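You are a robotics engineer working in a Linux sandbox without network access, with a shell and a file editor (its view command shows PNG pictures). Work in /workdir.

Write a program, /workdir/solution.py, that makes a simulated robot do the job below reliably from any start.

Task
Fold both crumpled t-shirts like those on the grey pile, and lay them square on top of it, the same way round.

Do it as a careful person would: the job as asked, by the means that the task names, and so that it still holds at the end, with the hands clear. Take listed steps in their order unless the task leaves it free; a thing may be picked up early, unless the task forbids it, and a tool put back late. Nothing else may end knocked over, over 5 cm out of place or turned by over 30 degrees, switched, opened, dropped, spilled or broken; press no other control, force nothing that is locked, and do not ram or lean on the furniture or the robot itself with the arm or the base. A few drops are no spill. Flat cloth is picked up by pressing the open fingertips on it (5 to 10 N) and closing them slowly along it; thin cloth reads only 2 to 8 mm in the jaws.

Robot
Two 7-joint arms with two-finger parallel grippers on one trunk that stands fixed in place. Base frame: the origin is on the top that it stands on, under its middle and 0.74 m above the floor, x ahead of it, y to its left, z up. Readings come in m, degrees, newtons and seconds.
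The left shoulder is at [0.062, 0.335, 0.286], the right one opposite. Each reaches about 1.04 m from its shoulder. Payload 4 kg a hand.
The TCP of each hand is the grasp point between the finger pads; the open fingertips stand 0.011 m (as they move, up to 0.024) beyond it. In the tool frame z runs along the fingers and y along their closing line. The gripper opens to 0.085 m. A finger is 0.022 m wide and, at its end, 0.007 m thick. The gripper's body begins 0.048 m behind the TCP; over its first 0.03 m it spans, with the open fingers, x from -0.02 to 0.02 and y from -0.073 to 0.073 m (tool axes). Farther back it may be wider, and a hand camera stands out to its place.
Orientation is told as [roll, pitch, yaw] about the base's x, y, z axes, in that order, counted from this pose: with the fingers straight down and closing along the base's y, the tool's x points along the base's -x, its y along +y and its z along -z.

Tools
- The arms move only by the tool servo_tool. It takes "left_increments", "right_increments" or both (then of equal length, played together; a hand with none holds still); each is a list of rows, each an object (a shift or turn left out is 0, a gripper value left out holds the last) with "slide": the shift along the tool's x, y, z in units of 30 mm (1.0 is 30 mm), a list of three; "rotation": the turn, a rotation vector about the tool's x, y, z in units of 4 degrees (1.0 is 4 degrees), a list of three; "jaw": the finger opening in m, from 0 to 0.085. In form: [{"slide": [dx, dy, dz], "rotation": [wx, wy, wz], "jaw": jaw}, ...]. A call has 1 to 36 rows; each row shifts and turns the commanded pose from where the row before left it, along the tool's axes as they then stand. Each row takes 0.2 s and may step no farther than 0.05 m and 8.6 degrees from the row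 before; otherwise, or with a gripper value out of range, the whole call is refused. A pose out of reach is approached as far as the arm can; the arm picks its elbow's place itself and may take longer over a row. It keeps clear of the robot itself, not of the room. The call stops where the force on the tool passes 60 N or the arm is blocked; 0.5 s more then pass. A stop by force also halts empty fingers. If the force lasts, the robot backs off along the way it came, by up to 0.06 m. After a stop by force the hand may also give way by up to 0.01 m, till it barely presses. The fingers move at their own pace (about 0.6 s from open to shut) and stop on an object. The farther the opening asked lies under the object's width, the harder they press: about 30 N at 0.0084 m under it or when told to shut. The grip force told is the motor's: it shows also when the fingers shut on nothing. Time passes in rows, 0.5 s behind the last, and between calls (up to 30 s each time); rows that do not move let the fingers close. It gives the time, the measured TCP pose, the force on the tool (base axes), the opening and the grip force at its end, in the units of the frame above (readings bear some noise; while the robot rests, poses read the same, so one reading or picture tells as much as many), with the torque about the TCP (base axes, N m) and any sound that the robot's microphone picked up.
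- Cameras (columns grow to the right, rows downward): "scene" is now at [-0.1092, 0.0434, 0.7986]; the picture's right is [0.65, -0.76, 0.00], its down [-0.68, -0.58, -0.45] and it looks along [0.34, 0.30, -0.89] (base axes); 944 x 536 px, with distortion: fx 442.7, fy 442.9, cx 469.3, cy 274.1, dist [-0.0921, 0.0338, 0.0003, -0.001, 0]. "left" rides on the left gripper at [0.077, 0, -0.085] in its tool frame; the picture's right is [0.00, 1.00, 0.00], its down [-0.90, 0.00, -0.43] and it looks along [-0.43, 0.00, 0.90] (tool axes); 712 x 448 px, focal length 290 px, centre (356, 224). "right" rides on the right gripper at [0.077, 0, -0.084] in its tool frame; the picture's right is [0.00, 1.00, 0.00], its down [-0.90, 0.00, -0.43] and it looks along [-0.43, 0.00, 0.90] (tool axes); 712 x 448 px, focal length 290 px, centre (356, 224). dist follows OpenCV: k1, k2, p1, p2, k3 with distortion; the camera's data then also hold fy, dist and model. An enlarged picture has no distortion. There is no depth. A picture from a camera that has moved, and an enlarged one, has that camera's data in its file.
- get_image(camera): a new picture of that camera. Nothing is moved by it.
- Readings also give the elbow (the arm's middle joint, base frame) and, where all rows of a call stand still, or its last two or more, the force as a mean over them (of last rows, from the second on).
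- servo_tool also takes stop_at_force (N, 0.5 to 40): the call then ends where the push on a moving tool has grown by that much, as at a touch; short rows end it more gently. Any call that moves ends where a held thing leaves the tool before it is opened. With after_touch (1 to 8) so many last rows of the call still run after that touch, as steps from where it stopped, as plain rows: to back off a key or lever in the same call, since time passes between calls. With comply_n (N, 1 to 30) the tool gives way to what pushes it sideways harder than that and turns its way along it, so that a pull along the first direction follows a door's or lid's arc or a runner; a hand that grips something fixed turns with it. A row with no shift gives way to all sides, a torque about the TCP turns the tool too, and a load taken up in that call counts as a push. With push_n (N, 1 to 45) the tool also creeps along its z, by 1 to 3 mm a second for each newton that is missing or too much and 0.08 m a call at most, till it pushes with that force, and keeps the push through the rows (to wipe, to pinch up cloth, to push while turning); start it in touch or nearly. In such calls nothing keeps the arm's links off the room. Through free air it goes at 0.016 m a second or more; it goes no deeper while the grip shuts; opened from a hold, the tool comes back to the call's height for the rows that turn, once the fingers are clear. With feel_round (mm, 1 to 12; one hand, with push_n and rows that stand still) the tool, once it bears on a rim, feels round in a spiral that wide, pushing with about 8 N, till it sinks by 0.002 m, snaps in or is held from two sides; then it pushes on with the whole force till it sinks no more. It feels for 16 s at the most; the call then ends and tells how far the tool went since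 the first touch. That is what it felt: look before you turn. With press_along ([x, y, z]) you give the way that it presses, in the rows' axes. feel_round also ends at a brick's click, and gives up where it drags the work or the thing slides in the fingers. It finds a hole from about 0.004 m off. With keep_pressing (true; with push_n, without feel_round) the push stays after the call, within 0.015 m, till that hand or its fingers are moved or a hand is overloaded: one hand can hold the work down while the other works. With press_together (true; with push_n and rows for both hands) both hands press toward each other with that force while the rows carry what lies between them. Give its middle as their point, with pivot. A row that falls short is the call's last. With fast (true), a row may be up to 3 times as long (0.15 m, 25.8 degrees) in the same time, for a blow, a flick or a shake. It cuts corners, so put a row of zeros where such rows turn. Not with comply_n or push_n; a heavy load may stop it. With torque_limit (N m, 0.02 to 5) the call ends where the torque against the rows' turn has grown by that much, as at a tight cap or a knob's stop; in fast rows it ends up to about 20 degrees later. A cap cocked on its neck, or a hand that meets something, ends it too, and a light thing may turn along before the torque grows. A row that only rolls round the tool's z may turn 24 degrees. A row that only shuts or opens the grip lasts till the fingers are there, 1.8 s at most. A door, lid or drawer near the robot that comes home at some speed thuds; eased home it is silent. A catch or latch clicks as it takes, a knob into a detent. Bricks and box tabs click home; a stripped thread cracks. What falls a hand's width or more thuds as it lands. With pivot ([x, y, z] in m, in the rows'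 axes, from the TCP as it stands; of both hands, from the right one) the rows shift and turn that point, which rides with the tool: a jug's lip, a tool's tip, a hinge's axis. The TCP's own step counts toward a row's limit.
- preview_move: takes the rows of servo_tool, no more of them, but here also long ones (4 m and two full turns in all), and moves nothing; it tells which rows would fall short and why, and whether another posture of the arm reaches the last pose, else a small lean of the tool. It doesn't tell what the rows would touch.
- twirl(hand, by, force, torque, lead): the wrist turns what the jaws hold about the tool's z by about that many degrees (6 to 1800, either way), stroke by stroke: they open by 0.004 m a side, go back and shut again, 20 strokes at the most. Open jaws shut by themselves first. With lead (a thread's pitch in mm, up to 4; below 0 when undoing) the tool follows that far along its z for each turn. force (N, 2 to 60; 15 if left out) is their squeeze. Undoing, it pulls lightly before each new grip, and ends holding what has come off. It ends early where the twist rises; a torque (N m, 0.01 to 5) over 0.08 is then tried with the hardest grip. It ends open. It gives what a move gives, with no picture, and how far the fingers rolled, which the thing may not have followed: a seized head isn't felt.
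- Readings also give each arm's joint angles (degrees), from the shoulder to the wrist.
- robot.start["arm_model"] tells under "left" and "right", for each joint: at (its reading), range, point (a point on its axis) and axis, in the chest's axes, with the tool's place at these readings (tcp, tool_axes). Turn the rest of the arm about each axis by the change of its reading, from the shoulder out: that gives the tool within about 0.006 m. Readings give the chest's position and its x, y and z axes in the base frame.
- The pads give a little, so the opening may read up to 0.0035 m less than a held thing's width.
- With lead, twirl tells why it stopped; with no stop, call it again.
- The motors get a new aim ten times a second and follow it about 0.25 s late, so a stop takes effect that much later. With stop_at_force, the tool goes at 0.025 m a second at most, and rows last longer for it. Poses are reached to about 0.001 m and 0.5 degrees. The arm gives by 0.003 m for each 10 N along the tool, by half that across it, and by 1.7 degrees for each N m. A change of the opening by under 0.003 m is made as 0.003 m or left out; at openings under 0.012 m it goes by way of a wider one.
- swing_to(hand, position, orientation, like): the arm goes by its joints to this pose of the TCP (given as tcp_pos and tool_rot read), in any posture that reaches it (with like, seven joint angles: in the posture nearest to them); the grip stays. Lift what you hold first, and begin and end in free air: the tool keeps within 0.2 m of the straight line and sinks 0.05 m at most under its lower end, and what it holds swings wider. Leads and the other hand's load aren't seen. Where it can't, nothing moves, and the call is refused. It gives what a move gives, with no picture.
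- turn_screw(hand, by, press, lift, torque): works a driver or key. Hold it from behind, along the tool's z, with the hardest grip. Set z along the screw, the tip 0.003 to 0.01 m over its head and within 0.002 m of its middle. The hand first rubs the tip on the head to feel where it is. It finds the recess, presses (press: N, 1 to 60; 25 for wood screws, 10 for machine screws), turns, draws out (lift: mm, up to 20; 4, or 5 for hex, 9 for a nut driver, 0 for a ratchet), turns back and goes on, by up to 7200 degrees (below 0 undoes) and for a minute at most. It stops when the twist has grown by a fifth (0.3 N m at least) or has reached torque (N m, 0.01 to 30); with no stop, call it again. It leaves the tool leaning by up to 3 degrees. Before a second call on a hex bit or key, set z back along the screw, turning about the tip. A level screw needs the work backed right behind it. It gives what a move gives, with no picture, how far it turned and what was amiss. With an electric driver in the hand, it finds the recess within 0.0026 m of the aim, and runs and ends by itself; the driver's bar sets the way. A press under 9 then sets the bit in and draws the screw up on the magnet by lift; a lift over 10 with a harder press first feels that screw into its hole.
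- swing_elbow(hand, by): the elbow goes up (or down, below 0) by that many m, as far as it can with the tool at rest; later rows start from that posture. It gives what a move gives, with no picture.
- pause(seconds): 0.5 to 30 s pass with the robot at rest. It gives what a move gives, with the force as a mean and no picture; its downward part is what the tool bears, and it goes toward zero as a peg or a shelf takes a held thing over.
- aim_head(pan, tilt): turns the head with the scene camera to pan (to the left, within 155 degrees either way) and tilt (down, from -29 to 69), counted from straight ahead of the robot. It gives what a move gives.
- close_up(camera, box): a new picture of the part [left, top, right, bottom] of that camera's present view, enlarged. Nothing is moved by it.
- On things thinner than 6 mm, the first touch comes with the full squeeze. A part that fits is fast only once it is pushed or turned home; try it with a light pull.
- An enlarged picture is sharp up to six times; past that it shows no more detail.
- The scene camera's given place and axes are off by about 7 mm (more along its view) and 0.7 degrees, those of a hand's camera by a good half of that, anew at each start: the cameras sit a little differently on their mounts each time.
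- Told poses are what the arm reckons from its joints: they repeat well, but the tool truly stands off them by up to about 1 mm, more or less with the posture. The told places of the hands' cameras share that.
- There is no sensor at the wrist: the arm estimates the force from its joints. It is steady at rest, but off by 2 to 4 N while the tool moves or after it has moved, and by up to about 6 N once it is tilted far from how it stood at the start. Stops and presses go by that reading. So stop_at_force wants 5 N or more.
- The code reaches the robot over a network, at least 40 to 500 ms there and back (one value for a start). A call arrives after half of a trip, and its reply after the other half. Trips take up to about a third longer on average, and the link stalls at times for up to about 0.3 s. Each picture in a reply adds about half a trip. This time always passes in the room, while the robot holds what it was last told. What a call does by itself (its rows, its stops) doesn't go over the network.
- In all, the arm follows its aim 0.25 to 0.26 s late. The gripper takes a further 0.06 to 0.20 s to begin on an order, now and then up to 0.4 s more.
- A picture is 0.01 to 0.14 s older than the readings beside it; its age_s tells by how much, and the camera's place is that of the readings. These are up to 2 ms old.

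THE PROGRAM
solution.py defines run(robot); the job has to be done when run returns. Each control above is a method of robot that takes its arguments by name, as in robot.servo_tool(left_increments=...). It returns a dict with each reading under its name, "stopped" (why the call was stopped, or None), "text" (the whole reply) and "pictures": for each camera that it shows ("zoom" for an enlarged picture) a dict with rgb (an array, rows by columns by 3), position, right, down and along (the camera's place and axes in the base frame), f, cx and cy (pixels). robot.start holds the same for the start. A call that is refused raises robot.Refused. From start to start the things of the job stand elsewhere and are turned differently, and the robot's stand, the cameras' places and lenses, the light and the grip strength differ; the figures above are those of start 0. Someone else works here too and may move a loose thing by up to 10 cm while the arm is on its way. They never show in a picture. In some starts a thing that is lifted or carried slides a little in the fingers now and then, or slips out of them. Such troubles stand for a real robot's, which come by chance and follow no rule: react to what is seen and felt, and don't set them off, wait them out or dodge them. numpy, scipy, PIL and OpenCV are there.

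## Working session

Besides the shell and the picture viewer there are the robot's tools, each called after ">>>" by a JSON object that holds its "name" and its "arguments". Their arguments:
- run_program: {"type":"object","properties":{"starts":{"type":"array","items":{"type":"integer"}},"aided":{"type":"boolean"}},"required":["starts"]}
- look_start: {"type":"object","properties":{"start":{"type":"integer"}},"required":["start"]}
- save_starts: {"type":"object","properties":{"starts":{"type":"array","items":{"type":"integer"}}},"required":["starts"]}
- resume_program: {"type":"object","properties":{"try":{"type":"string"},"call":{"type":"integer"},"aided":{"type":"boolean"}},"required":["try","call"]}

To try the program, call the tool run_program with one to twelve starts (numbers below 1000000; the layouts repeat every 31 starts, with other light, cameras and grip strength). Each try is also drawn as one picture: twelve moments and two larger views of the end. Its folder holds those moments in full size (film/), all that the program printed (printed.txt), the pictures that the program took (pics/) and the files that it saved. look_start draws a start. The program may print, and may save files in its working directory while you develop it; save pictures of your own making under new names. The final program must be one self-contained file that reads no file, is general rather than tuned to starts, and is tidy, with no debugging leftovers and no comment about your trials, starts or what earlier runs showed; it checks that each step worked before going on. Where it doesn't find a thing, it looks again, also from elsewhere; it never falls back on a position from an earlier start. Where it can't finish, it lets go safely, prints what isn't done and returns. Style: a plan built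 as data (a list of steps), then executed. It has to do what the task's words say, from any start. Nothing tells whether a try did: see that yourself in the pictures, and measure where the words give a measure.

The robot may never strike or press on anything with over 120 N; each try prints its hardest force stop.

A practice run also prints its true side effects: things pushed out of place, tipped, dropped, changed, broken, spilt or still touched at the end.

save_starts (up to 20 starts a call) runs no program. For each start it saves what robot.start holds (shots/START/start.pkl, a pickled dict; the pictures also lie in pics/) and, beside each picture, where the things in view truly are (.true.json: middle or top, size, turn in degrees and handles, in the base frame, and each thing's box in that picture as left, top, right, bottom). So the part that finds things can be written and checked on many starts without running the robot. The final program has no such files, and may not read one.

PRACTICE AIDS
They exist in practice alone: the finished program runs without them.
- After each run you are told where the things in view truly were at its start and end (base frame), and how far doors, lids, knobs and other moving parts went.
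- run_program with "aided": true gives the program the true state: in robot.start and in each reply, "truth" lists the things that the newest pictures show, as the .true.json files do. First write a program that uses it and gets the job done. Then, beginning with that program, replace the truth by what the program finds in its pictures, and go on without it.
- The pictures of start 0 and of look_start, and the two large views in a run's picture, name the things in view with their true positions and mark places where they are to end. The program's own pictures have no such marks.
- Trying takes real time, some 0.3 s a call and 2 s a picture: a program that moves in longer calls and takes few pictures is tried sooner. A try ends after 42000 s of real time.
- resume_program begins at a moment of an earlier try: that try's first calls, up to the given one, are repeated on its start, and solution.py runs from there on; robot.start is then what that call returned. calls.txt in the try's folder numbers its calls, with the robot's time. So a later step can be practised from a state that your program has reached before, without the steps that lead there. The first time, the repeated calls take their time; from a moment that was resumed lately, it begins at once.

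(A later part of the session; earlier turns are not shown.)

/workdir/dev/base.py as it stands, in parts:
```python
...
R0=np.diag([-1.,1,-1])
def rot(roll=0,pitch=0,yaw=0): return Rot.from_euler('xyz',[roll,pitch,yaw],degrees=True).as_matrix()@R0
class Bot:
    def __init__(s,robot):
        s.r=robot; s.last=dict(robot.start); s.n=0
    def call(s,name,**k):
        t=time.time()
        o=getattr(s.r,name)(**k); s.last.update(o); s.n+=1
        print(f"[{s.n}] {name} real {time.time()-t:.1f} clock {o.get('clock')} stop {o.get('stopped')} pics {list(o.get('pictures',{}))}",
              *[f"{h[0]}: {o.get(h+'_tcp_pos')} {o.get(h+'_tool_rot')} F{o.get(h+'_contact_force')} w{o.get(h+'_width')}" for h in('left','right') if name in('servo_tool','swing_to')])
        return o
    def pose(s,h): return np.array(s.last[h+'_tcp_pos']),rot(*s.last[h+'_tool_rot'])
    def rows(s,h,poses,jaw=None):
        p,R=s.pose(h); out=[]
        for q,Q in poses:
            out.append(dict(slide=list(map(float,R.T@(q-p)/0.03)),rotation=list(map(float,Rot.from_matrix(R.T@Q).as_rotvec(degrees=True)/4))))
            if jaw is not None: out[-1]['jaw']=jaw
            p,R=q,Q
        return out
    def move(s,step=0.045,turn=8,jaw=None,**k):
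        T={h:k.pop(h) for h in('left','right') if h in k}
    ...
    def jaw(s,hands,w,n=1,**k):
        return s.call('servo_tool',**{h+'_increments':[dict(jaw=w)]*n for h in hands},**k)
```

```bash
cd /workdir; cat >> dev/base.py <<'E'
    def truth(s,name='red',cam='scene'):
        o=s.call('get_image',camera=cam)
        for t in o.get('truth',[]):
            if name in t['name']:
                print('   ',t); return t
    def swing(s,h,p,R):
        q=best_ik(s.r.start['arm_model'][h],np.array(p),R,np.array(s.last[h+'_joint angles']))
        e=Rot.from_matrix(R@R0).as_euler('xyz',degrees=True)
        o=s.call('swing_to',hand=h,position=list(map(float,p)),orientation=list(map(float,e)),like=list(map(float,q)))
        print('    like',np.round(q),'got',o[h+'_joint angles'])
        return o
def fk(m,q):
    R=np.eye(3); t=np.array([0,0,0.2858]); ax=[];pt=[]
    for i in range(7):
        a=np.array(m['axis'][i]); a/=np.linalg.norm(a); c=np.array(m['point'][i])
        ax.append(R@a); pt.append(R@c+t)
        Ri=Rot.from_rotvec(a*np.radians(q[i]-m['at'][i])).as_matrix()
        t=t+R@(c-Ri@c); R=R@Ri
    return R@np.array(m['tcp'])+t,R@np.array(m['tool_axes']).T,np.array(ax),np.array(pt)
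def ik(m,p,R,q):
    lo,hi=np.array(m['range']).T; q=q.astype(float).copy()
    for it in range(80):
        a,A,ax,pt=fk(m,q)
        e=np.r_[p-a,0.3*Rot.from_matrix(R@A.T).as_rotvec()]
        J=np.vstack([np.cross(ax,a-pt).T,0.3*ax.T])
        Jp=J.T@np.linalg.inv(J@J.T+1e-4*np.eye(6))
        g=-np.radians(q)*np.array([0,0,.3,0,.1,0,0])*(it<65)
        dq=Jp@e+(np.eye(7)-Jp@J)@g
        q=np.clip(q+np.degrees(dq)/max(1,np.abs(dq).max()/.4),lo,hi)
    return q,np.linalg.norm(e)
def best_ik(m,p,R,q0):
    best=None
    for j7 in(-120,0,120):
        d=p-np.array(m['point'][0]); az=np.degrees(np.arctan2(d[1],d[0]))*m['axis'][0][2]
        q,e=ik(m,p,R,np.array([az,30,0,90,0,60,j7]))
        c=e*1e4+abs(q[6])/100
        if best is None or c<best[0]: best=(c,q)
    return best[1]
E
cat > dev/e2.py <<'E'
def run(robot):
    b=Bot(robot); k=[23,54,85,116,147,178].index(start_no(robot)); print('variant',k,time.ctime())
    L=np.array([0.205,-0.155]); Rr=np.array([0.335,-0.305])
    if k in(1,4): Rr=np.array([0.285,-0.315])
    w=0.04 if k<3 else 0.03
    yl,yr=(60,30) if k<3 else (-30,-60)
    hands=['left','right'] if k not in (2,5) else ['left']
    b.swing('right',[*Rr,0.15] if len(hands)>1 else [0.45,-0.4,0.3],rot(0,0,yr))
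    b.swing('left',[*L,0.15],Rot.from_euler('x',-20,degrees=True).as_matrix()@rot(0,0,yl))
    P=dict(left=L,right=Rr)
    b.move(jaw=w,**{h:([*P[h],0.04],None) for h in hands})
    b.move(step=0.005,**{h:([*P[h],0.024],None) for h in hands})
    b.call('servo_tool',**{h+'_increments':[dict(jaw=x) for x in(w*.75,w*.5,0.0)] for h in hands})
    b.truth()
    b.move(**{h:([*P[h],0.2],None) for h in hands})
    b.truth()
    if len(hands)>1:
        b.move(left=([0.4,0.15,0.4],None),right=([0.4,-0.15,0.4],None))
        b.call('aim_head',pan=0,tilt=45)
        b.truth()
        b.move(left=([0.4,0.2,0.5],None),right=([0.4,-0.2,0.5],None))
        b.truth()
    else:
        b.move(left=([0.4,0.0,0.65],None))
        b.call('aim_head',pan=0,tilt=40)
        b.truth()
    print(time.ctime())
E
cat dev/base.py dev/keytab.py dev/e2.py > solution.py
```

```text
(no output)
```

>>> {"name": "run_program", "arguments": {"starts": [23,54,85,116,147,178], "aided": true}}

```text
start 23: the program ran to its end; ended at 47 s after 13 calls; force stops 0; side effects: red tee is still touched; picture: runs/006_start23/film.png
truly, at the start (base frame, m): red t-shirt middle [0.291, -0.217, 0.026], its own corners (two of the hem, then the upper outer ends) [[0.273, -0.212, 0.001], [0.313, -0.265, 0.001], [0.34, -0.299, 0.005], [0.216, -0.152, 0.001]], the middle of its top edge [0.305, -0.331, 0.001], 24% lying open; teal t-shirt middle [0.348, 0.378, 0.026], its own corners (two of the hem, then the upper outer ends) [[0.366, 0.37, 0.001], [0.335, 0.429, 0.001], [0.315, 0.467, 0.005], [0.411, 0.301, 0.001]], the middle of its top edge [0.354, 0.493, 0.001], 24% lying open
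truly, at the end (base frame, m): red t-shirt middle [0.383, -0.012, 0.378], its own corners (two of the hem, then the upper outer ends) [[0.409, 0.147, 0.229], [0.386, -0.057, 0.148], [0.358, -0.138, 0.33], [0.398, 0.151, 0.474]], the middle of its top edge [0.358, -0.11, 0.453], 12% lying open; teal t-shirt middle [0.348, 0.378, 0.026], its own corners (two of the hem, then the upper outer ends) [[0.366, 0.37, 0.001], [0.335, 0.429, 0.001], [0.315, 0.467, 0.005], [0.411, 0.301, 0.001]], the middle of its top edge [0.354, 0.493, 0.001], 24% lying open
58.4] F[-0.5, 2.1, 5.7] w0.0059 r: [0.3357, -0.3055, 0.0301] [0.1, -0.5, 30.1] F[-2.0, 1.3, 17.4] w0.0072
[6] get_image real 2.4 clock None stop None pics ['scene']
    {'name': 'red t-shirt', 'centre': [0.295, -0.223, 0.019], 'corners': [[0.192, -0.151, 0.003], [0.291, -0.345, 0.002], [0.408, -0.243, 0.004], [0.355, -0.141, 0.025]], 'top_z': 0.064, 'own_corners': [[0.274, -0.215, 0.001], [0.321, -0.273, 0.001], [0.343, -0.305, 0.0], [0.216, -0.146, 0.001]], 'lies_open': 0.24, 'neck': [0.311, -0.342, 0.002]}
[7] servo_tool real 31.1 clock 41.3 stop None pics [] l: [0.2061, -0.1543, 0.196] [-10.3, 17.2, 58.6] F[-1.8, 0.3, -2.4] w0.0052 r: [0.3357, -0.3041, 0.1938] [0.2, 0.0, 30.0] F[-1.4, 0.4, 0.7] w0.0049
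[8] get_image real 2.3 clock None stop None pics ['scene']
    {'name': 'red t-shirt', 'centre': [0.295, -0.237, 0.087], 'corners': [[0.192, -0.187, 0.175], [0.3, -0.345, 0.036], [0.41, -0.238, 0.006], [0.224, -0.121, 0.174]], 'top_z': 0.201, 'own_corners': [[0.27, -0.22, 0.002], [0.323, -0.274, 0.001], [0.308, -0.345, 0.024], [0.217, -0.144, 0.168]], 'lies_open': 0.2, 'neck': [0.321, -0.332, 0.148]}
[9] servo_tool real 38.2 clock 43.9 stop None pics [] l: [0.397, 0.1384, 0.4016] [-11.2, 18.7, 57.2] F[-3.1, -26.3, -1.3] w0.0052 r: [0.3987, -0.1367, 0.4006] [0.9, -0.7, 30.1] F[0.4, 24.0, -1.8] w0.0059
[10] aim_head real 21.1 clock 45.2 stop None pics []
[11] get_image real 2.2 clock None stop None pics ['scene']
    {'name': 'red t-shirt', 'centre': [0.397, -0.023, 0.277], 'corners': [[0.353, -0.143, 0.244], [0.409, -0.145, 0.344], [0.428, 0.15, 0.371], [0.405, 0.165, 0.376]], 'top_z': 0.407, 'own_corners': [[0.425, 0.119, 0.124], [0.397, -0.063, 0.047], [0.361, -0.148, 0.232], [0.408, 0.145, 0.372]], 'lies_open': 0.12, 'neck': [0.374, -0.122, 0.354]}
[12] servo_tool real 23.7 clock 46.6 stop stopped in row 3 (right hand): the arm was blocked; the commanded pose is now the measured one pics [] l: [0.3893, 0.153, 0.508] [-15.5, 24.5, 52.6] F[-1.6, -18.4, 0.5] w0.0049 r: [0.3832, -0.132, 0.4993] [10.8, -3.7, 32.6] F[1.1, 19.4, 0.3] w0.0065
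[13] get_image real 1.8 clock None stop None pics ['scene']
    {'name': 'red t-shirt', 'centre': [0.383, -0.013, 0.378], 'corners': [[0.336, -0.118, 0.299], [0.402, -0.126, 0.411], [0.414, 0.165, 0.48], [0.393, 0.171, 0.479]], 'top_z': 0.5, 'own_corners': [[0.408, 0.149, 0.231], [0.387, -0.06, 0.149], [0.363, -0.144, 0.331], [0.398, 0.15, 0.475]], 'lies_open': 0.11, 'neck': [0.358, -0.11, 0.453]}
Sun Jan  3 06:08:50 2027

start 54: the program ran to its end; ended at 48 s after 13 calls; force stops 0; side effects: red tee is still touched; picture: runs/006_start54/film.png
truly, at the start (base frame, m): red t-shirt middle [0.291, -0.217, 0.026], its own corners (two of the hem, then the upper outer ends) [[0.273, -0.212, 0.001], [0.313, -0.265, 0.001], [0.34, -0.299, 0.005], [0.216, -0.152, 0.001]], the middle of its top edge [0.305, -0.331, 0.001], 24% lying open; teal t-shirt middle [0.348, 0.378, 0.026], its own corners (two of the hem, then the upper outer ends) [[0.366, 0.37, 0.001], [0.335, 0.429, 0.001], [0.315, 0.467, 0.005], [0.411, 0.301, 0.001]], the middle of its top edge [0.354, 0.493, 0.001], 24% lying open
truly, at the end (base frame, m): red t-shirt middle [0.4, 0.021, 0.33], its own corners (two of the hem, then the upper outer ends) [[0.439, 0.14, 0.196], [0.466, 0.026, 0.126], [0.415, -0.127, 0.245], [0.401, 0.167, 0.443]], the middle of its top edge [0.373, -0.076, 0.416], 17% lying open; teal t-shirt middle [0.348, 0.378, 0.026], its own corners (two of the hem, then the upper outer ends) [[0.366, 0.37, 0.001], [0.335, 0.429, 0.001], [0.315, 0.467, 0.005], [0.411, 0.301, 0.001]], the middle of its top edge [0.354, 0.493, 0.001], 24% lying open
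8.5] F[1.7, -0.5, 1.0] w0.0045 r: [0.2877, -0.3145, 0.0443] [0.3, 0.6, 30.2] F[0.6, 0.6, 0.2] w0.0025
[6] get_image real 4.2 clock None stop None pics ['scene']
    {'name': 'red t-shirt', 'centre': [0.289, -0.219, 0.021], 'corners': [[0.199, -0.22, 0.009], [0.349, -0.348, 0.004], [0.406, -0.224, 0.012], [0.203, -0.128, 0.009]], 'top_z': 0.065, 'own_corners': [[0.273, -0.212, 0.001], [0.314, -0.265, 0.001], [0.341, -0.298, 0.006], [0.214, -0.15, 0.001]], 'lies_open': 0.25, 'neck': [0.304, -0.337, 0.002]}
[7] servo_tool real 30.3 clock 41.5 stop None pics [] l: [0.2054, -0.1549, 0.2001] [-10.3, 17.0, 58.5] F[-0.2, 0.2, 0.0] w0.0045 r: [0.2851, -0.3155, 0.1998] [0.3, 0.5, 30.3] F[-0.7, 0.7, -0.1] w0.0025
[8] get_image real 2.8 clock None stop None pics ['scene']
    {'name': 'red t-shirt', 'centre': [0.289, -0.233, 0.079], 'corners': [[0.194, -0.197, 0.168], [0.339, -0.364, 0.137], [0.41, -0.227, 0.006], [0.203, -0.127, 0.175]], 'top_z': 0.194, 'own_corners': [[0.27, -0.23, 0.001], [0.326, -0.273, 0.001], [0.381, -0.295, 0.007], [0.214, -0.149, 0.167]], 'lies_open': 0.23, 'neck': [0.302, -0.324, 0.125]}
[9] servo_tool real 46.3 clock 45.0 stop None pics [] l: [0.3976, 0.1401, 0.3995] [-11.1, 18.6, 57.2] F[0.7, -24.0, -2.3] w0.0045 r: [0.399, -0.1369, 0.4009] [1.8, -0.3, 31.3] F[-0.8, 23.5, 0.7] w0.0025
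[10] aim_head real 18.4 clock 46.4 stop None pics []
[11] get_image real 3.2 clock None stop None pics ['scene']
    {'name': 'red t-shirt', 'centre': [0.418, -0.005, 0.254], 'corners': [[0.372, -0.148, 0.319], [0.452, -0.158, 0.165], [0.432, 0.157, 0.372], [0.4, 0.168, 0.37]], 'top_z': 0.393, 'own_corners': [[0.459, 0.115, 0.123], [0.476, -0.006, 0.044], [0.452, -0.158, 0.165], [0.406, 0.143, 0.366]], 'lies_open': 0.18, 'neck': [0.395, -0.102, 0.331]}
[12] servo_tool real 20.0 clock 48.0 stop stopped in row 3 (right hand): the arm was blocked; the commanded pose is now the measured one pics [] l: [0.3935, 0.167, 0.4768] [-12.7, 20.5, 55.0] F[-0.4, -20.2, -1.2] w0.0045 r: [0.3773, -0.1164, 0.4841] [13.0, -4.1, 35.6] F[0.7, 18.6, -0.7] w0.002
[13] get_image real 2.5 clock None stop None pics ['scene']
    {'name': 'red t-shirt', 'centre': [0.402, 0.022, 0.33], 'corners': [[0.36, -0.138, 0.371], [0.436, -0.141, 0.252], [0.428, 0.189, 0.19], [0.392, 0.199, 0.178]], 'top_z': 0.47, 'own_corners': [[0.438, 0.147, 0.197], [0.462, 0.029, 0.127], [0.429, -0.146, 0.248], [0.401, 0.167, 0.443]], 'lies_open': 0.19, 'neck': [0.372, -0.076, 0.417]}
Sun Jan  3 06:07:29 2027

start 85: the program ran to its end; ended at 40 s after 11 calls; force stops 0; side effects: red tee is still touched; picture: runs/006_start85/film.png
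truly, at the start (base frame, m): red t-shirt middle [0.291, -0.217, 0.026], its own corners (two of the hem, then the upper outer ends) [[0.273, -0.212, 0.001], [0.313, -0.265, 0.001], [0.34, -0.299, 0.005], [0.216, -0.152, 0.001]], the middle of its top edge [0.305, -0.331, 0.001], 24% lying open; teal t-shirt middle [0.348, 0.378, 0.026], its own corners (two of the hem, then the upper outer ends) [[0.366, 0.37, 0.001], [0.335, 0.429, 0.001], [0.315, 0.467, 0.005], [0.411, 0.301, 0.001]], the middle of its top edge [0.354, 0.493, 0.001], 24% lying open
truly, at the end (base frame, m): red t-shirt middle [0.382, -0.031, 0.364], its own corners (two of the hem, then the upper outer ends) [[0.35, 0.042, 0.313], [0.43, -0.039, 0.149], [0.394, -0.056, 0.158], [0.385, -0.011, 0.565]], the middle of its top edge [0.344, -0.084, 0.378], 13% lying open; teal t-shirt middle [0.348, 0.378, 0.026], its own corners (two of the hem, then the upper outer ends) [[0.366, 0.37, 0.001], [0.335, 0.429, 0.001], [0.315, 0.467, 0.005], [0.411, 0.301, 0.001]], the middle of its top edge [0.354, 0.493, 0.001], 24% lying open
 0.2] w0.0851 r: [0.4499, -0.4006, 0.2998] [0.1, -0.1, 30.2] F[-1.4, 2.0, -0.4] w0.0851
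    like [ 66.  26.  -4. 109. -12.  26.  60.] got [63.9, 26.4, -7.0, 109.1, -8.4, 26.1, 57.2]
[3] servo_tool real 6.9 clock 22.4 stop None pics [] l: [0.2048, -0.1548, 0.0403] [-10.2, 17.1, 58.6] F[0.8, -1.4, 2.0] w0.04 r: [0.4499, -0.4007, 0.2999] [0.1, -0.1, 30.2] F[-1.5, 2.0, -0.5] w0.0851
[4] servo_tool real 19.3 clock 23.9 stop None pics [] l: [0.2042, -0.1562, 0.0292] [-10.1, 17.3, 58.5] F[-2.2, -1.5, 12.9] w0.0403 r: [0.4499, -0.4006, 0.2999] [0.1, -0.1, 30.2] F[-1.4, 2.1, -0.4] w0.0851
[5] servo_tool real 122.6 clock 31.7 stop None pics [] l: [0.2059, -0.1567, 0.0289] [-10.6, 17.3, 58.4] F[2.9, -0.1, 10.6] w0.0049 r: [0.4499, -0.4006, 0.2999] [0.1, -0.1, 30.2] F[-1.3, 2.1, -0.7] w0.0851
[6] get_image real 5.3 clock None stop None pics ['scene']
    {'name': 'red t-shirt', 'centre': [0.288, -0.216, 0.023], 'corners': [[0.2, -0.227, 0.007], [0.346, -0.348, 0.004], [0.405, -0.225, 0.012], [0.256, -0.109, 0.016]], 'top_z': 0.068, 'own_corners': [[0.273, -0.212, 0.001], [0.313, -0.265, 0.001], [0.339, -0.298, 0.006], [0.214, -0.15, 0.001]], 'lies_open': 0.24, 'neck': [0.304, -0.329, 0.002]}
[7] servo_tool real 28.8 clock 33.5 stop None pics [] l: [0.2048, -0.1535, 0.1957] [-10.2, 17.1, 58.5] F[0.4, -1.3, 0.6] w0.0049 r: [0.4499, -0.4006, 0.2997] [0.1, -0.1, 30.2] F[-1.4, 2.2, -0.7] w0.0851
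[8] get_image real 4.3 clock None stop None pics ['scene']
    {'name': 'red t-shirt', 'centre': [0.276, -0.211, 0.056], 'corners': [[0.185, -0.183, 0.146], [0.308, -0.33, 0.003], [0.404, -0.214, 0.003], [0.226, -0.119, 0.175]], 'top_z': 0.191, 'own_corners': [[0.265, -0.214, 0.001], [0.313, -0.263, 0.001], [0.341, -0.293, 0.007], [0.213, -0.147, 0.167]], 'lies_open': 0.21, 'neck': [0.259, -0.283, 0.018]}
[9] servo_tool real 62.9 clock 38.2 stop None pics [] l: [0.3767, -0.0172, 0.5941] [-10.6, 17.5, 58.4] F[0.9, -1.8, -0.6] w0.0049 r: [0.4499, -0.4006, 0.2998] [0.1, -0.1, 30.2] F[-1.5, 1.9, -0.2] w0.0851
[10] aim_head real 18.6 clock 39.7 stop None pics []
[11] get_image real 4.3 clock None stop None pics ['scene']
    {'name': 'red t-shirt', 'centre': [0.383, -0.031, 0.364], 'corners': [[0.307, -0.023, 0.248], [0.402, -0.121, 0.282], [0.478, -0.017, 0.219], [0.35, 0.042, 0.313]], 'top_z': 0.589, 'own_corners': [[0.35, 0.042, 0.313], [0.431, -0.039, 0.149], [0.395, -0.056, 0.158], [0.385, -0.011, 0.565]], 'lies_open': 0.13, 'neck': [0.344, -0.084, 0.378]}
Sun Jan  3 06:05:07 2027

start 116: the program ran to its end; ended at 37 s after 13 calls; force stops 0; side effects: red tee is still touched; picture: runs/006_start116/film.png
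truly, at the start (base frame, m): red t-shirt middle [0.291, -0.217, 0.026], its own corners (two of the hem, then the upper outer ends) [[0.273, -0.212, 0.001], [0.313, -0.265, 0.001], [0.34, -0.299, 0.005], [0.216, -0.152, 0.001]], the middle of its top edge [0.305, -0.331, 0.001], 24% lying open; teal t-shirt middle [0.348, 0.378, 0.026], its own corners (two of the hem, then the upper outer ends) [[0.366, 0.37, 0.001], [0.335, 0.429, 0.001], [0.315, 0.467, 0.005], [0.411, 0.301, 0.001]], the middle of its top edge [0.354, 0.493, 0.001], 24% lying open
truly, at the end (base frame, m): red t-shirt middle [0.418, 0.18, 0.268], its own corners (two of the hem, then the upper outer ends) [[0.415, 0.18, 0.206], [0.349, 0.207, 0.058], [0.451, 0.102, 0.074], [0.377, 0.199, 0.441]], the middle of its top edge [0.363, 0.162, 0.275], 13% lying open; teal t-shirt middle [0.349, 0.378, 0.025], its own corners (two of the hem, then the upper outer ends) [[0.366, 0.37, 0.001], [0.334, 0.429, 0.001], [0.314, 0.467, 0.005], [0.42, 0.305, 0.001]], the middle of its top edge [0.354, 0.493, 0.001], 24% lying open
9, -28.4] F[-3.7, -0.6, 13.4] w0.0035 r: [0.3352, -0.3047, 0.0282] [0.1, 0.2, -59.7] F[-1.2, -0.3, 12.2] w0.0061
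[6] get_image real 5.4 clock None stop None pics ['scene']
    {'name': 'red t-shirt', 'centre': [0.293, -0.218, 0.021], 'corners': [[0.175, -0.154, 0.003], [0.35, -0.351, 0.006], [0.404, -0.229, 0.011], [0.347, -0.133, 0.032]], 'top_z': 0.067, 'own_corners': [[0.273, -0.212, 0.001], [0.315, -0.263, 0.001], [0.337, -0.3, 0.001], [0.206, -0.165, 0.0]], 'lies_open': 0.23, 'neck': [0.316, -0.337, 0.004]}
[7] servo_tool real 25.8 clock 29.2 stop None pics [] l: [0.2046, -0.1534, 0.1938] [-17.6, -9.7, -28.4] F[-0.1, -0.3, 0.0] w0.0035 r: [0.3349, -0.3043, 0.1959] [0.2, 0.0, -60.1] F[-2.2, -0.1, -1.2] w0.0051
[8] get_image real 3.6 clock None stop None pics ['scene']
    {'name': 'red t-shirt', 'centre': [0.298, -0.225, 0.087], 'corners': [[0.173, -0.154, 0.164], [0.355, -0.352, 0.157], [0.406, -0.224, 0.012], [0.211, -0.135, 0.153]], 'top_z': 0.189, 'own_corners': [[0.271, -0.215, 0.001], [0.319, -0.266, 0.001], [0.356, -0.308, 0.009], [0.187, -0.168, 0.138]], 'lies_open': 0.2, 'neck': [0.323, -0.32, 0.133]}
[9] servo_tool real 43.0 clock 33.3 stop stopped in row 10 (right hand): the held thing left the tool; the commanded pose is now the measured one pics [] l: [0.4, 0.1504, 0.4008] [-17.6, -9.8, -28.4] F[-0.2, -0.1, 0.9] w0.0035 r: [0.4001, -0.1502, 0.3999] [0.0, 0.0, -60.0] F[-1.1, 0.5, -0.3] w0.0
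[10] aim_head real 14.4 clock 34.8 stop None pics []
[11] get_image real 3.6 clock None stop None pics ['scene']
    {'name': 'red t-shirt', 'centre': [0.414, 0.129, 0.17], 'corners': [[0.351, 0.043, 0.003], [0.371, 0.032, 0.006], [0.51, 0.149, 0.081], [0.409, 0.235, 0.005]], 'top_z': 0.39, 'own_corners': [[0.422, 0.13, 0.108], [0.414, 0.226, 0.003], [0.351, 0.043, 0.003], [0.379, 0.152, 0.34]], 'lies_open': 0.14, 'neck': [0.362, 0.153, 0.177]}
[12] servo_tool real 11.6 clock 36.4 stop None pics [] l: [0.4001, 0.2003, 0.5006] [-17.6, -9.9, -28.4] F[-0.2, 0.1, -0.1] w0.0035 r: [0.3998, -0.2005, 0.5002] [0.2, 0.1, -60.1] F[-1.1, 1.0, -0.8] w0.0
[13] get_image real 2.6 clock None stop None pics ['scene']
    {'name': 'red t-shirt', 'centre': [0.418, 0.191, 0.268], 'corners': [[0.334, 0.198, 0.092], [0.46, 0.116, 0.069], [0.48, 0.249, 0.188], [0.399, 0.276, 0.121]], 'top_z': 0.49, 'own_corners': [[0.418, 0.195, 0.206], [0.353, 0.239, 0.06], [0.443, 0.119, 0.07], [0.377, 0.2, 0.441]], 'lies_open': 0.13, 'neck': [0.362, 0.172, 0.275]}
Sun Jan  3 06:08:21 2027

start 147: the program ran to its end; ended at 35 s after 13 calls; force stops 0; side effects: red tee is still touched; picture: runs/006_start147/film.png
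truly, at the start (base frame, m): red t-shirt middle [0.291, -0.217, 0.026], its own corners (two of the hem, then the upper outer ends) [[0.273, -0.212, 0.001], [0.313, -0.265, 0.001], [0.34, -0.299, 0.005], [0.216, -0.152, 0.001]], the middle of its top edge [0.305, -0.331, 0.001], 24% lying open; teal t-shirt middle [0.348, 0.378, 0.026], its own corners (two of the hem, then the upper outer ends) [[0.366, 0.37, 0.001], [0.335, 0.429, 0.001], [0.315, 0.467, 0.005], [0.411, 0.301, 0.001]], the middle of its top edge [0.354, 0.493, 0.001], 24% lying open
truly, at the end (base frame, m): red t-shirt middle [0.414, 0.191, 0.272], its own corners (two of the hem, then the upper outer ends) [[0.348, 0.21, 0.214], [0.447, 0.233, 0.063], [0.449, 0.172, 0.075], [0.375, 0.215, 0.439]], the middle of its top edge [0.411, 0.115, 0.281], 12% lying open; teal t-shirt middle [0.348, 0.378, 0.026], its own corners (two of the hem, then the upper outer ends) [[0.366, 0.37, 0.001], [0.335, 0.429, 0.001], [0.315, 0.467, 0.005], [0.411, 0.301, 0.001]], the middle of its top edge [0.354, 0.493, 0.001], 24% lying open
 F[-2.5, 0.4, 8.1] w0.0023 r: [0.2886, -0.3141, 0.0286] [-0.2, 0.2, -60.2] F[0.5, 0.2, 12.6] w0.0044
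[6] get_image real 3.4 clock None stop None pics ['scene']
    {'name': 'red t-shirt', 'centre': [0.289, -0.219, 0.02], 'corners': [[0.168, -0.152, 0.002], [0.311, -0.352, 0.006], [0.407, -0.237, 0.006], [0.351, -0.137, 0.028]], 'top_z': 0.066, 'own_corners': [[0.273, -0.212, 0.001], [0.315, -0.264, 0.001], [0.342, -0.298, 0.005], [0.204, -0.164, 0.0]], 'lies_open': 0.24, 'neck': [0.303, -0.346, 0.001]}
[7] servo_tool real 25.8 clock 28.0 stop None pics [] l: [0.205, -0.1541, 0.1954] [-17.5, -9.7, -28.3] F[0.8, -0.8, -2.7] w0.0023 r: [0.2799, -0.3153, 0.1951] [0.0, 0.2, -60.1] F[-0.7, -0.7, -1.2] w0.0036
[8] get_image real 2.5 clock None stop None pics ['scene']
    {'name': 'red t-shirt', 'centre': [0.281, -0.228, 0.075], 'corners': [[0.167, -0.148, 0.159], [0.267, -0.373, 0.119], [0.406, -0.232, 0.006], [0.36, -0.153, 0.033]], 'top_z': 0.187, 'own_corners': [[0.268, -0.218, 0.001], [0.317, -0.267, 0.001], [0.358, -0.3, 0.007], [0.187, -0.166, 0.141]], 'lies_open': 0.22, 'neck': [0.285, -0.353, 0.151]}
[9] servo_tool real 49.0 clock 31.3 stop stopped in row 8 (right hand): the held thing left the tool; the commanded pose is now the measured one pics [] l: [0.3587, 0.0845, 0.356] [-17.5, -9.7, -28.4] F[-2.0, 0.6, -2.9] w0.0023 r: [0.3746, -0.1843, 0.3572] [0.0, 0.2, -60.0] F[-0.4, -1.4, -0.3] w0.0
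[10] aim_head real 17.0 clock 32.7 stop None pics []
[11] get_image real 2.5 clock None stop None pics ['scene']
    {'name': 'red t-shirt', 'centre': [0.371, 0.08, 0.134], 'corners': [[0.301, 0.144, 0.036], [0.335, -0.006, 0.002], [0.472, 0.095, 0.016], [0.465, 0.125, 0.009]], 'top_z': 0.346, 'own_corners': [[0.345, 0.135, 0.067], [0.388, 0.064, 0.001], [0.347, -0.006, 0.005], [0.339, 0.102, 0.293]], 'lies_open': 0.13, 'neck': [0.337, 0.001, 0.14]}
[12] servo_tool real 18.4 clock 34.5 stop None pics [] l: [0.3996, 0.2003, 0.5003] [-17.6, -9.7, -28.3] F[-1.9, -0.5, -0.8] w0.0023 r: [0.4002, -0.2, 0.5002] [0.0, 0.3, -60.0] F[-0.8, -1.0, -0.9] w0.0
[13] get_image real 2.4 clock None stop None pics ['scene']
    {'name': 'red t-shirt', 'centre': [0.417, 0.198, 0.273], 'corners': [[0.334, 0.187, 0.165], [0.431, 0.117, 0.253], [0.494, 0.268, 0.119], [0.461, 0.292, 0.155]], 'top_z': 0.49, 'own_corners': [[0.352, 0.215, 0.213], [0.454, 0.248, 0.066], [0.455, 0.185, 0.075], [0.375, 0.216, 0.439]], 'lies_open': 0.12, 'neck': [0.419, 0.119, 0.279]}
Sun Jan  3 06:06:42 2027

start 178: the program ran to its end; ended at 30 s after 11 calls; force stops 0; side effects: red tee is still touched; picture: runs/006_start178/film.png
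truly, at the start (base frame, m): red t-shirt middle [0.291, -0.217, 0.026], its own corners (two of the hem, then the upper outer ends) [[0.273, -0.212, 0.001], [0.313, -0.265, 0.001], [0.34, -0.299, 0.005], [0.216, -0.152, 0.001]], the middle of its top edge [0.305, -0.331, 0.001], 24% lying open; teal t-shirt middle [0.348, 0.378, 0.026], its own corners (two of the hem, then the upper outer ends) [[0.366, 0.37, 0.001], [0.335, 0.429, 0.001], [0.315, 0.467, 0.005], [0.411, 0.301, 0.001]], the middle of its top edge [0.354, 0.493, 0.001], 24% lying open
truly, at the end (base frame, m): red t-shirt middle [0.402, -0.036, 0.37], its own corners (two of the hem, then the upper outer ends) [[0.334, -0.017, 0.311], [0.452, 0.001, 0.16], [0.424, -0.087, 0.165], [0.369, -0.037, 0.551]], the middle of its top edge [0.337, -0.034, 0.382], 12% lying open; teal t-shirt middle [0.348, 0.378, 0.026], its own corners (two of the hem, then the upper outer ends) [[0.366, 0.37, 0.001], [0.335, 0.429, 0.001], [0.315, 0.467, 0.005], [0.411, 0.301, 0.001]], the middle of its top edge [0.354, 0.493, 0.001], 24% lying open
 r: [0.4496, -0.4004, 0.3001] [0.2, -0.1, -60.0] F[-0.4, 2.8, -0.8] w0.0853
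    like [ 66.  26.  -4. 109. -12.  26. 150.] got [62.3, 26.5, -8.9, 108.9, -6.9, 26.3, 146.1]
[3] servo_tool real 10.4 clock 10.0 stop None pics [] l: [0.2046, -0.1549, 0.0404] [-17.5, -9.6, -28.6] F[-0.8, 0.4, 2.1] w0.0299 r: [0.4496, -0.4004, 0.3002] [0.2, -0.1, -60.0] F[-0.3, 2.5, -0.9] w0.0853
[4] servo_tool real 19.0 clock 11.4 stop None pics [] l: [0.2071, -0.1565, 0.0279] [-17.5, -9.9, -28.5] F[-0.2, -1.9, 10.2] w0.0323 r: [0.4496, -0.4004, 0.3002] [0.2, -0.1, -60.0] F[-0.3, 2.7, -0.8] w0.0853
[5] servo_tool real 171.9 clock 22.9 stop None pics [] l: [0.2048, -0.1583, 0.0296] [-17.6, -10.1, -28.4] F[-4.2, -1.2, 10.9] w0.0044 r: [0.4496, -0.4003, 0.3002] [0.2, -0.1, -60.0] F[-0.3, 2.8, -0.8] w0.0853
[6] get_image real 3.3 clock None stop None pics ['scene']
    {'name': 'red t-shirt', 'centre': [0.29, -0.217, 0.024], 'corners': [[0.175, -0.154, 0.002], [0.287, -0.337, 0.002], [0.406, -0.238, 0.005], [0.343, -0.131, 0.031]], 'top_z': 0.071, 'own_corners': [[0.273, -0.212, 0.001], [0.313, -0.265, 0.001], [0.339, -0.298, 0.006], [0.205, -0.168, 0.0]], 'lies_open': 0.24, 'neck': [0.304, -0.33, 0.001]}
[7] servo_tool real 23.4 clock 24.6 stop None pics [] l: [0.2054, -0.1525, 0.1941] [-17.2, -9.9, -28.4] F[-0.2, -1.9, 2.0] w0.0044 r: [0.4496, -0.4003, 0.3001] [0.2, -0.1, -60.0] F[-0.2, 2.7, -0.7] w0.0853
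[8] get_image real 2.6 clock None stop None pics ['scene']
    {'name': 'red t-shirt', 'centre': [0.285, -0.21, 0.057], 'corners': [[0.177, -0.143, 0.161], [0.288, -0.329, 0.002], [0.403, -0.23, 0.004], [0.343, -0.125, 0.037]], 'top_z': 0.189, 'own_corners': [[0.268, -0.213, 0.001], [0.313, -0.264, 0.001], [0.34, -0.296, 0.007], [0.201, -0.176, 0.151]], 'lies_open': 0.2, 'neck': [0.264, -0.28, 0.015]}
[9] servo_tool real 46.9 clock 28.4 stop None pics [] l: [0.3783, -0.0166, 0.5935] [-17.6, -9.8, -28.3] F[-0.1, -1.5, 1.9] w0.0044 r: [0.4496, -0.4004, 0.3002] [0.2, -0.1, -60.0] F[-0.2, 2.7, -0.8] w0.0853
[10] aim_head real 16.6 clock 29.8 stop None pics []
[11] get_image real 2.9 clock None stop None pics ['scene']
    {'name': 'red t-shirt', 'centre': [0.403, -0.036, 0.37], 'corners': [[0.319, -0.046, 0.331], [0.374, -0.105, 0.274], [0.462, -0.074, 0.184], [0.437, 0.057, 0.226]], 'top_z': 0.586, 'own_corners': [[0.335, -0.017, 0.311], [0.452, 0.003, 0.16], [0.425, -0.087, 0.166], [0.369, -0.037, 0.551]], 'lies_open': 0.12, 'neck': [0.337, -0.034, 0.382]}
Sun Jan  3 06:05:22 2027
```

```bash
cd /workdir; for s in 23 54 147; do grep -E '^\[[1-5]\]|variant' runs/006_start$s/printed.txt | cut -c1-220; done; python3 -c "
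import cv2,numpy as np,glob
ims=[]
for s in [23,54,85,178]:
    f=sorted(glob.glob(f'runs/006_start{s}/pics/*scene.png'))
    ims.append(cv2.imread(f[-2 if s<60 else -1]))
cv2.imwrite('dev/a.png',np.clip(np.vstack([np.hstack(ims[:2]),np.hstack(ims[2:])])*1.4,0,255).astype(np.uint8))
"
```

```text
variant 0 Sun Jan  3 06:00:18 2027
[1] swing_to real 10.7 clock 15.6 stop None pics [] l: [0.4346, 0.1504, 0.3486] [0.0, 0.0, 0.1] F[0.1, 0.0, 0.1] w0.0851 r: [0.3357, -0.3046, 0.1502] [0.0, -0.1, 30.3] F[-0.7, 1.0, 0.0] w0.0851
[2] swing_to real 3.6 clock 20.5 stop None pics [] l: [0.2053, -0.1555, 0.1499] [-10.2, 17.1, 58.5] F[-1.4, 0.5, -1.3] w0.0851 r: [0.3356, -0.3045, 0.1502] [0.0, -0.1, 30.3] F[-0.7, 1.0, 0.1] w0.0851
[3] servo_tool real 7.5 clock 21.9 stop None pics [] l: [0.2045, -0.1547, 0.0396] [-10.3, 17.2, 58.5] F[0.3, 1.6, -2.8] w0.0409 r: [0.3339, -0.3049, 0.0399] [0.1, 0.1, 29.9] F[-1.3, 0.9, 0.8] w0.0396
[4] servo_tool real 34.8 clock 23.8 stop None pics [] l: [0.2046, -0.1557, 0.0282] [-10.4, 17.5, 58.1] F[-2.1, 3.5, 6.6] w0.0317 r: [0.3347, -0.3049, 0.0287] [0.6, -0.1, 30.0] F[-2.9, 0.5, 16.0] w0.0409
[5] servo_tool real 331.6 clock 39.3 stop None pics [] l: [0.2055, -0.1563, 0.0286] [-10.8, 17.3, 58.4] F[-0.5, 2.1, 5.7] w0.0059 r: [0.3357, -0.3055, 0.0301] [0.1, -0.5, 30.1] F[-2.0, 1.3, 17.4] w0.0072
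variant 1 Sun Jan  3 06:00:18 2027
[1] swing_to real 11.3 clock 15.6 stop None pics [] l: [0.4171, 0.1932, 0.2762] [0.0, 0.0, 0.0] F[0.3, -1.1, 0.2] w0.0853 r: [0.2845, -0.3151, 0.15] [0.0, 0.0, 30.2] F[0.6, 1.4, -0.4] w0.0853
[2] swing_to real 3.8 clock 21.0 stop None pics [] l: [0.2052, -0.1546, 0.1496] [-10.5, 17.1, 58.1] F[0.9, 1.3, 0.3] w0.0853 r: [0.2846, -0.3151, 0.1501] [0.0, 0.0, 30.2] F[0.4, 1.3, -0.5] w0.0853
[3] servo_tool real 14.9 clock 22.8 stop None pics [] l: [0.2043, -0.1549, 0.04] [-10.2, 16.9, 58.5] F[0.2, 0.4, 0.7] w0.0395 r: [0.2867, -0.3146, 0.0525] [0.1, 0.1, 30.2] F[0.4, 1.3, -0.9] w0.0395
[4] servo_tool real 18.0 clock 24.1 stop None pics [] l: [0.2045, -0.1555, 0.0328] [-10.3, 17.0, 58.5] F[1.6, -0.2, 0.6] w0.0395 r: [0.2878, -0.3146, 0.0442] [0.3, 0.6, 30.2] F[0.5, 0.6, 0.3] w0.0395
[5] servo_tool real 254.9 clock 39.7 stop None pics [] l: [0.2047, -0.1555, 0.0332] [-10.3, 17.0, 58.5] F[1.7, -0.5, 1.0] w0.0045 r: [0.2877, -0.3145, 0.0443] [0.3, 0.6, 30.2] F[0.6, 0.6, 0.2] w0.0025
variant 4 Sun Jan  3 06:00:18 2027
[1] swing_to real 2.4 clock 3.7 stop None pics [] l: [0.4243, 0.1787, 0.2968] [0.0, 0.0, 0.2] F[-0.1, 0.1, 0.0] w0.0853 r: [0.2846, -0.3151, 0.1505] [0.1, -0.1, -59.8] F[0.3, -1.5, 0.3] w0.0853
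[2] swing_to real 2.8 clock 7.5 stop None pics [] l: [0.2047, -0.1543, 0.1496] [-17.6, -9.8, -28.2] F[-1.0, 0.8, -1.4] w0.0853 r: [0.285, -0.3148, 0.1502] [0.1, -0.1, -59.8] F[0.3, -1.4, 0.1] w0.0853
[3] servo_tool real 18.0 clock 13.5 stop None pics [] l: [0.2054, -0.1552, 0.0405] [-17.5, -9.7, -28.7] F[-1.1, 0.9, -0.8] w0.0296 r: [0.2852, -0.3152, 0.0396] [-0.3, 0.3, -60.0] F[-1.1, -1.3, 1.5] w0.0296
[4] servo_tool real 24.3 clock 14.9 stop None pics [] l: [0.2065, -0.1565, 0.0277] [-17.4, -9.9, -28.6] F[0.8, 1.0, 4.9] w0.0312 r: [0.2875, -0.3144, 0.0278] [0.1, 0.2, -59.9] F[-0.1, -0.1, 10.2] w0.0299
[5] servo_tool real 215.4 clock 26.3 stop None pics [] l: [0.2052, -0.1577, 0.0289] [-17.9, -10.0, -28.3] F[-2.5, 0.4, 8.1] w0.0023 r: [0.2886, -0.3141, 0.0286] [-0.2, 0.2, -60.2] F[0.5, 0.2, 12.6] w0.0044
```

View /workdir/dev/a.png

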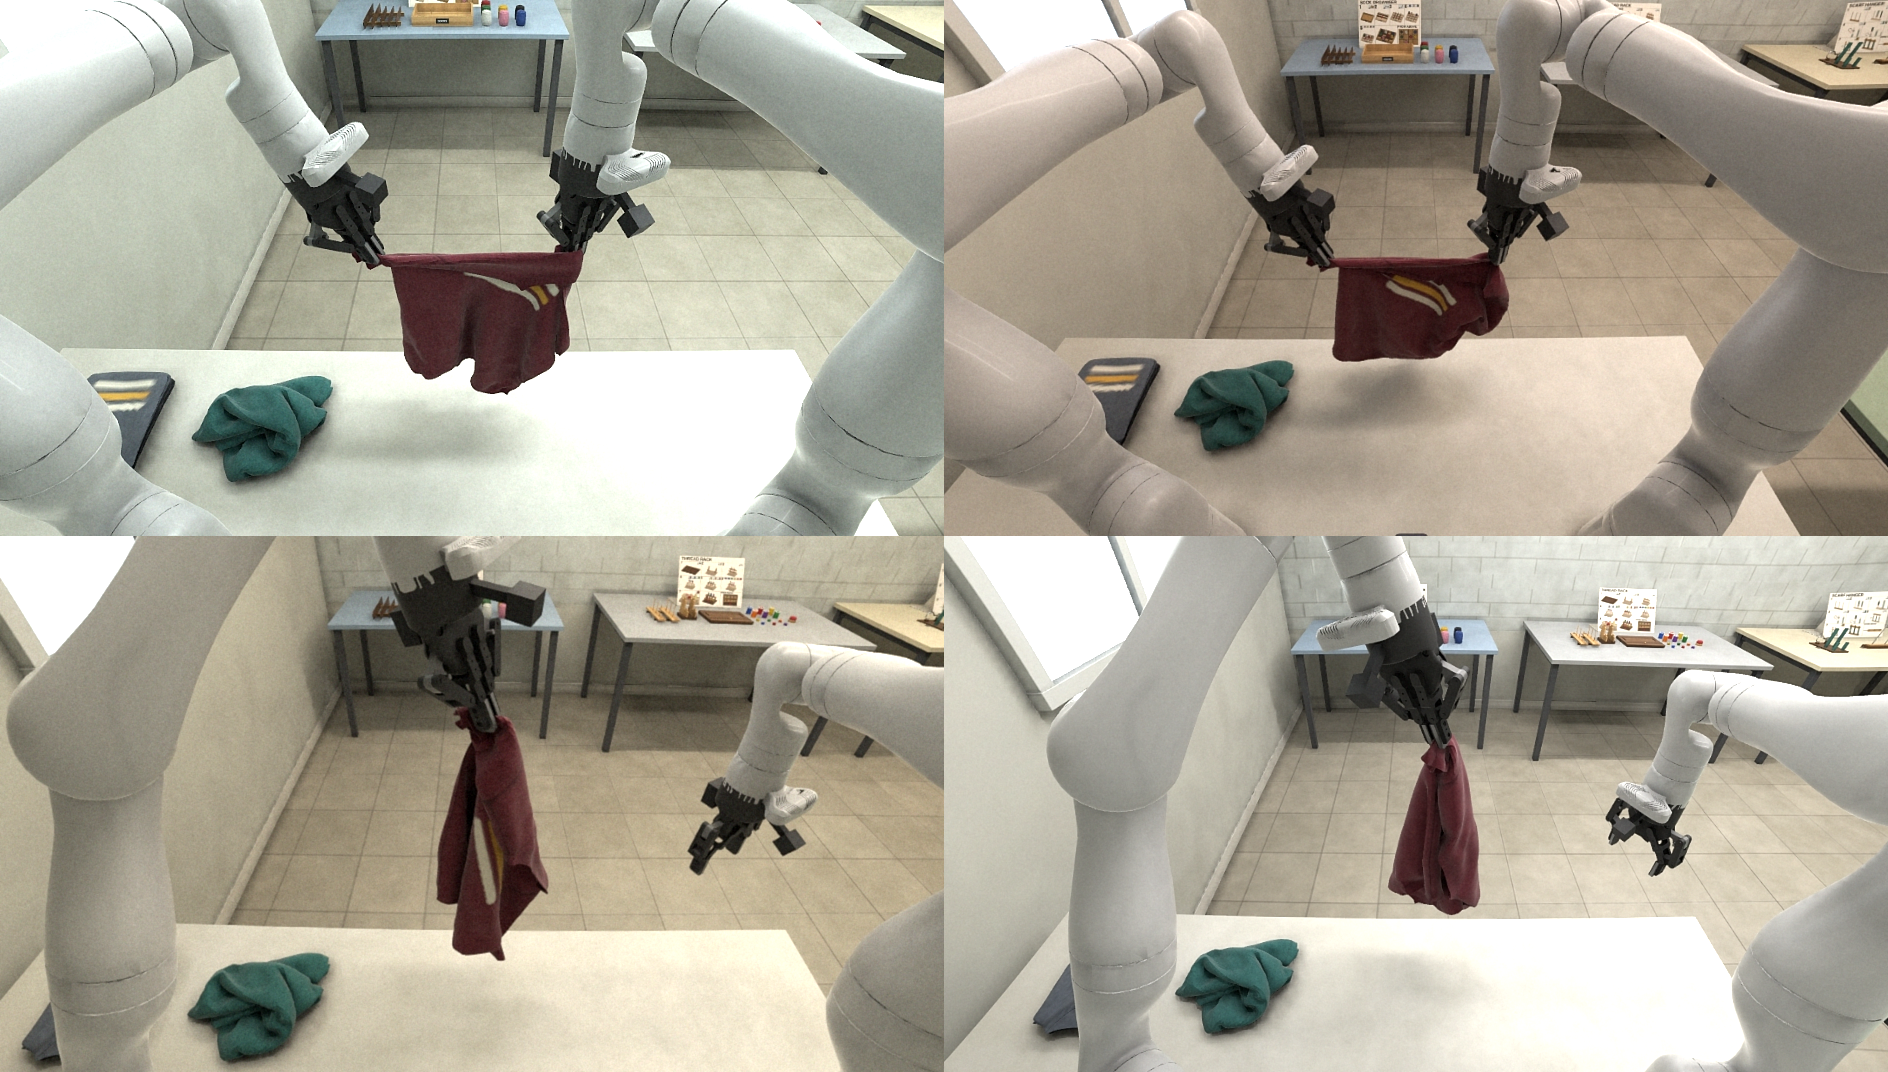

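```bash
cd /workdir; python3 - <<'E'
s=open('dev/base.py').read()
s=s.replace("class Bot:","LOG=open('log.txt','w')\ndef print(*a):\n    LOG.write(' '.join(map(str,a))+'\\n'); LOG.flush()\nclass Bot:")
s=s.replace("s.n=0\n","s.n=0; s.cmd={h:s.meas(h) for h in('left','right')}\n")
s=s.replace("    def pose(s,h): return np.array","    def pose(s,h): return s.cmd[h]\n    def meas(s,h): return np.array")
s=s.replace("            p,R=q,Q\n        return out","            p,R=q,Q\n        s.cmd[h]=(p,R)\n        return out")
s=s.replace("        return o\n    def pose","""        odd=[k_ for k_ in o if k_ not in s.r.start and 'allow' not in k_ and 'mean force' not in k_]
        for k_ in odd: print('    !!',k_,o[k_])
        if name=='swing_to': s.cmd[k['hand']]=s.meas(k['hand'])
        for h in('left','right'):
            if o.get('stopped') or any(x.startswith(h) for x in odd): s.cmd[h]=s.meas(h)
        return o
    def pose""")
s=s.replace("    def truth(","""    def pinch(s,P,v=0,w=0.04,z=0.026):
        s.move(jaw=w,**{h:([*P[h][:2],0.04],None) for h in P})
        rows={}
        for h in P:
            R=s.pose(h)[1]; x,y=P[h][:2]
            if v==0: seq=[(z+.005,w),(z,w),(z,w),(z+.0002,w*.75),(z+.0004,w*.5),(z+.0006,w*.3),(z+.0008,0),(z+.001,0),(z+.0012,0)]
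            if v==1: seq=[(z+.005,w),(z,w),(z,w),(z+.0003,0),(z+.0006,0),(z+.001,0)]
            if v==2: seq=[(z+.005,w),(z,w),(z,w),(z,0)]
            if v==3: seq=[(z+.005,w),(z,w),(z,w),(z,0),(z+.01,0),(z+.03,0)]
            rows[h+'_increments']=[s.rows(h,[(np.array([x,y,a]),R)],j)[0] for a,j in seq]
        return s.call('servo_tool',**rows)
    def truth(""")
open('dev/base.py','w').write(s)
E
cat > dev/e3.py <<'E'
def run(robot):
    b=Bot(robot); k=[23,54,85,116].index(start_no(robot)); print('variant',k,time.ctime())
    L=np.array([0.205,-0.155])
    b.swing('right',[0.45,-0.4,0.2],rot(0,0,-60))
    b.swing('left',[*L,0.15],Rot.from_euler('x',-10,degrees=True).as_matrix()@rot(0,0,60))
    b.pinch(dict(left=L),k)
    b.move(left=([0.3,-0.15,0.3],None))
    b.move(left=([0.35,-0.15,0.5],None))
    b.move(left=([0.35,-0.15,0.42],None))
    b.move(left=([0.35,0.15,0.1],None))
    t=b.truth()
    q=np.array(t['own_corners'][2]); c=np.array(t['centre']); d=(c-q)[:2]; q[:2]+=0.015*d/np.linalg.norm(d)
    b.move(right=([q[0],q[1],0.12],rot(0,0,-90)))
    b.truth(cam='right')
    b.pinch(dict(right=q),k)
    b.move(left=([0.45,0.15,0.4],None),right=([0.45,-0.17,0.4],None))
    b.move(left=([0.56,0.15,0.4],None),right=([0.56,-0.21,0.4],None))
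    b.truth()
    b.move(left=([0.56,0.15,0.1],None),right=([0.56,-0.22,0.1],None))
    b.move(left=([0.18,0.15,0.04],None),right=([0.18,-0.22,0.04],None))
    b.jaw(['left','right'],0.03)
    b.move(left=([0.2,0.15,0.15],None),right=([0.2,-0.22,0.15],None))
    b.move(left=([0.45,0.4,0.3],None),right=([0.36,-0.035,0.35],rot(0,25,0)),jaw=0.085)
    b.truth(cam='right')
    b.truth()
    b.move(right=([0.3,-0.1,0.15],rot(0,60,-20)))
    b.truth(cam='right')
    print(time.ctime())
E
cat dev/base.py dev/keytab.py dev/e3.py > solution.py
```

```text
(no output)
```

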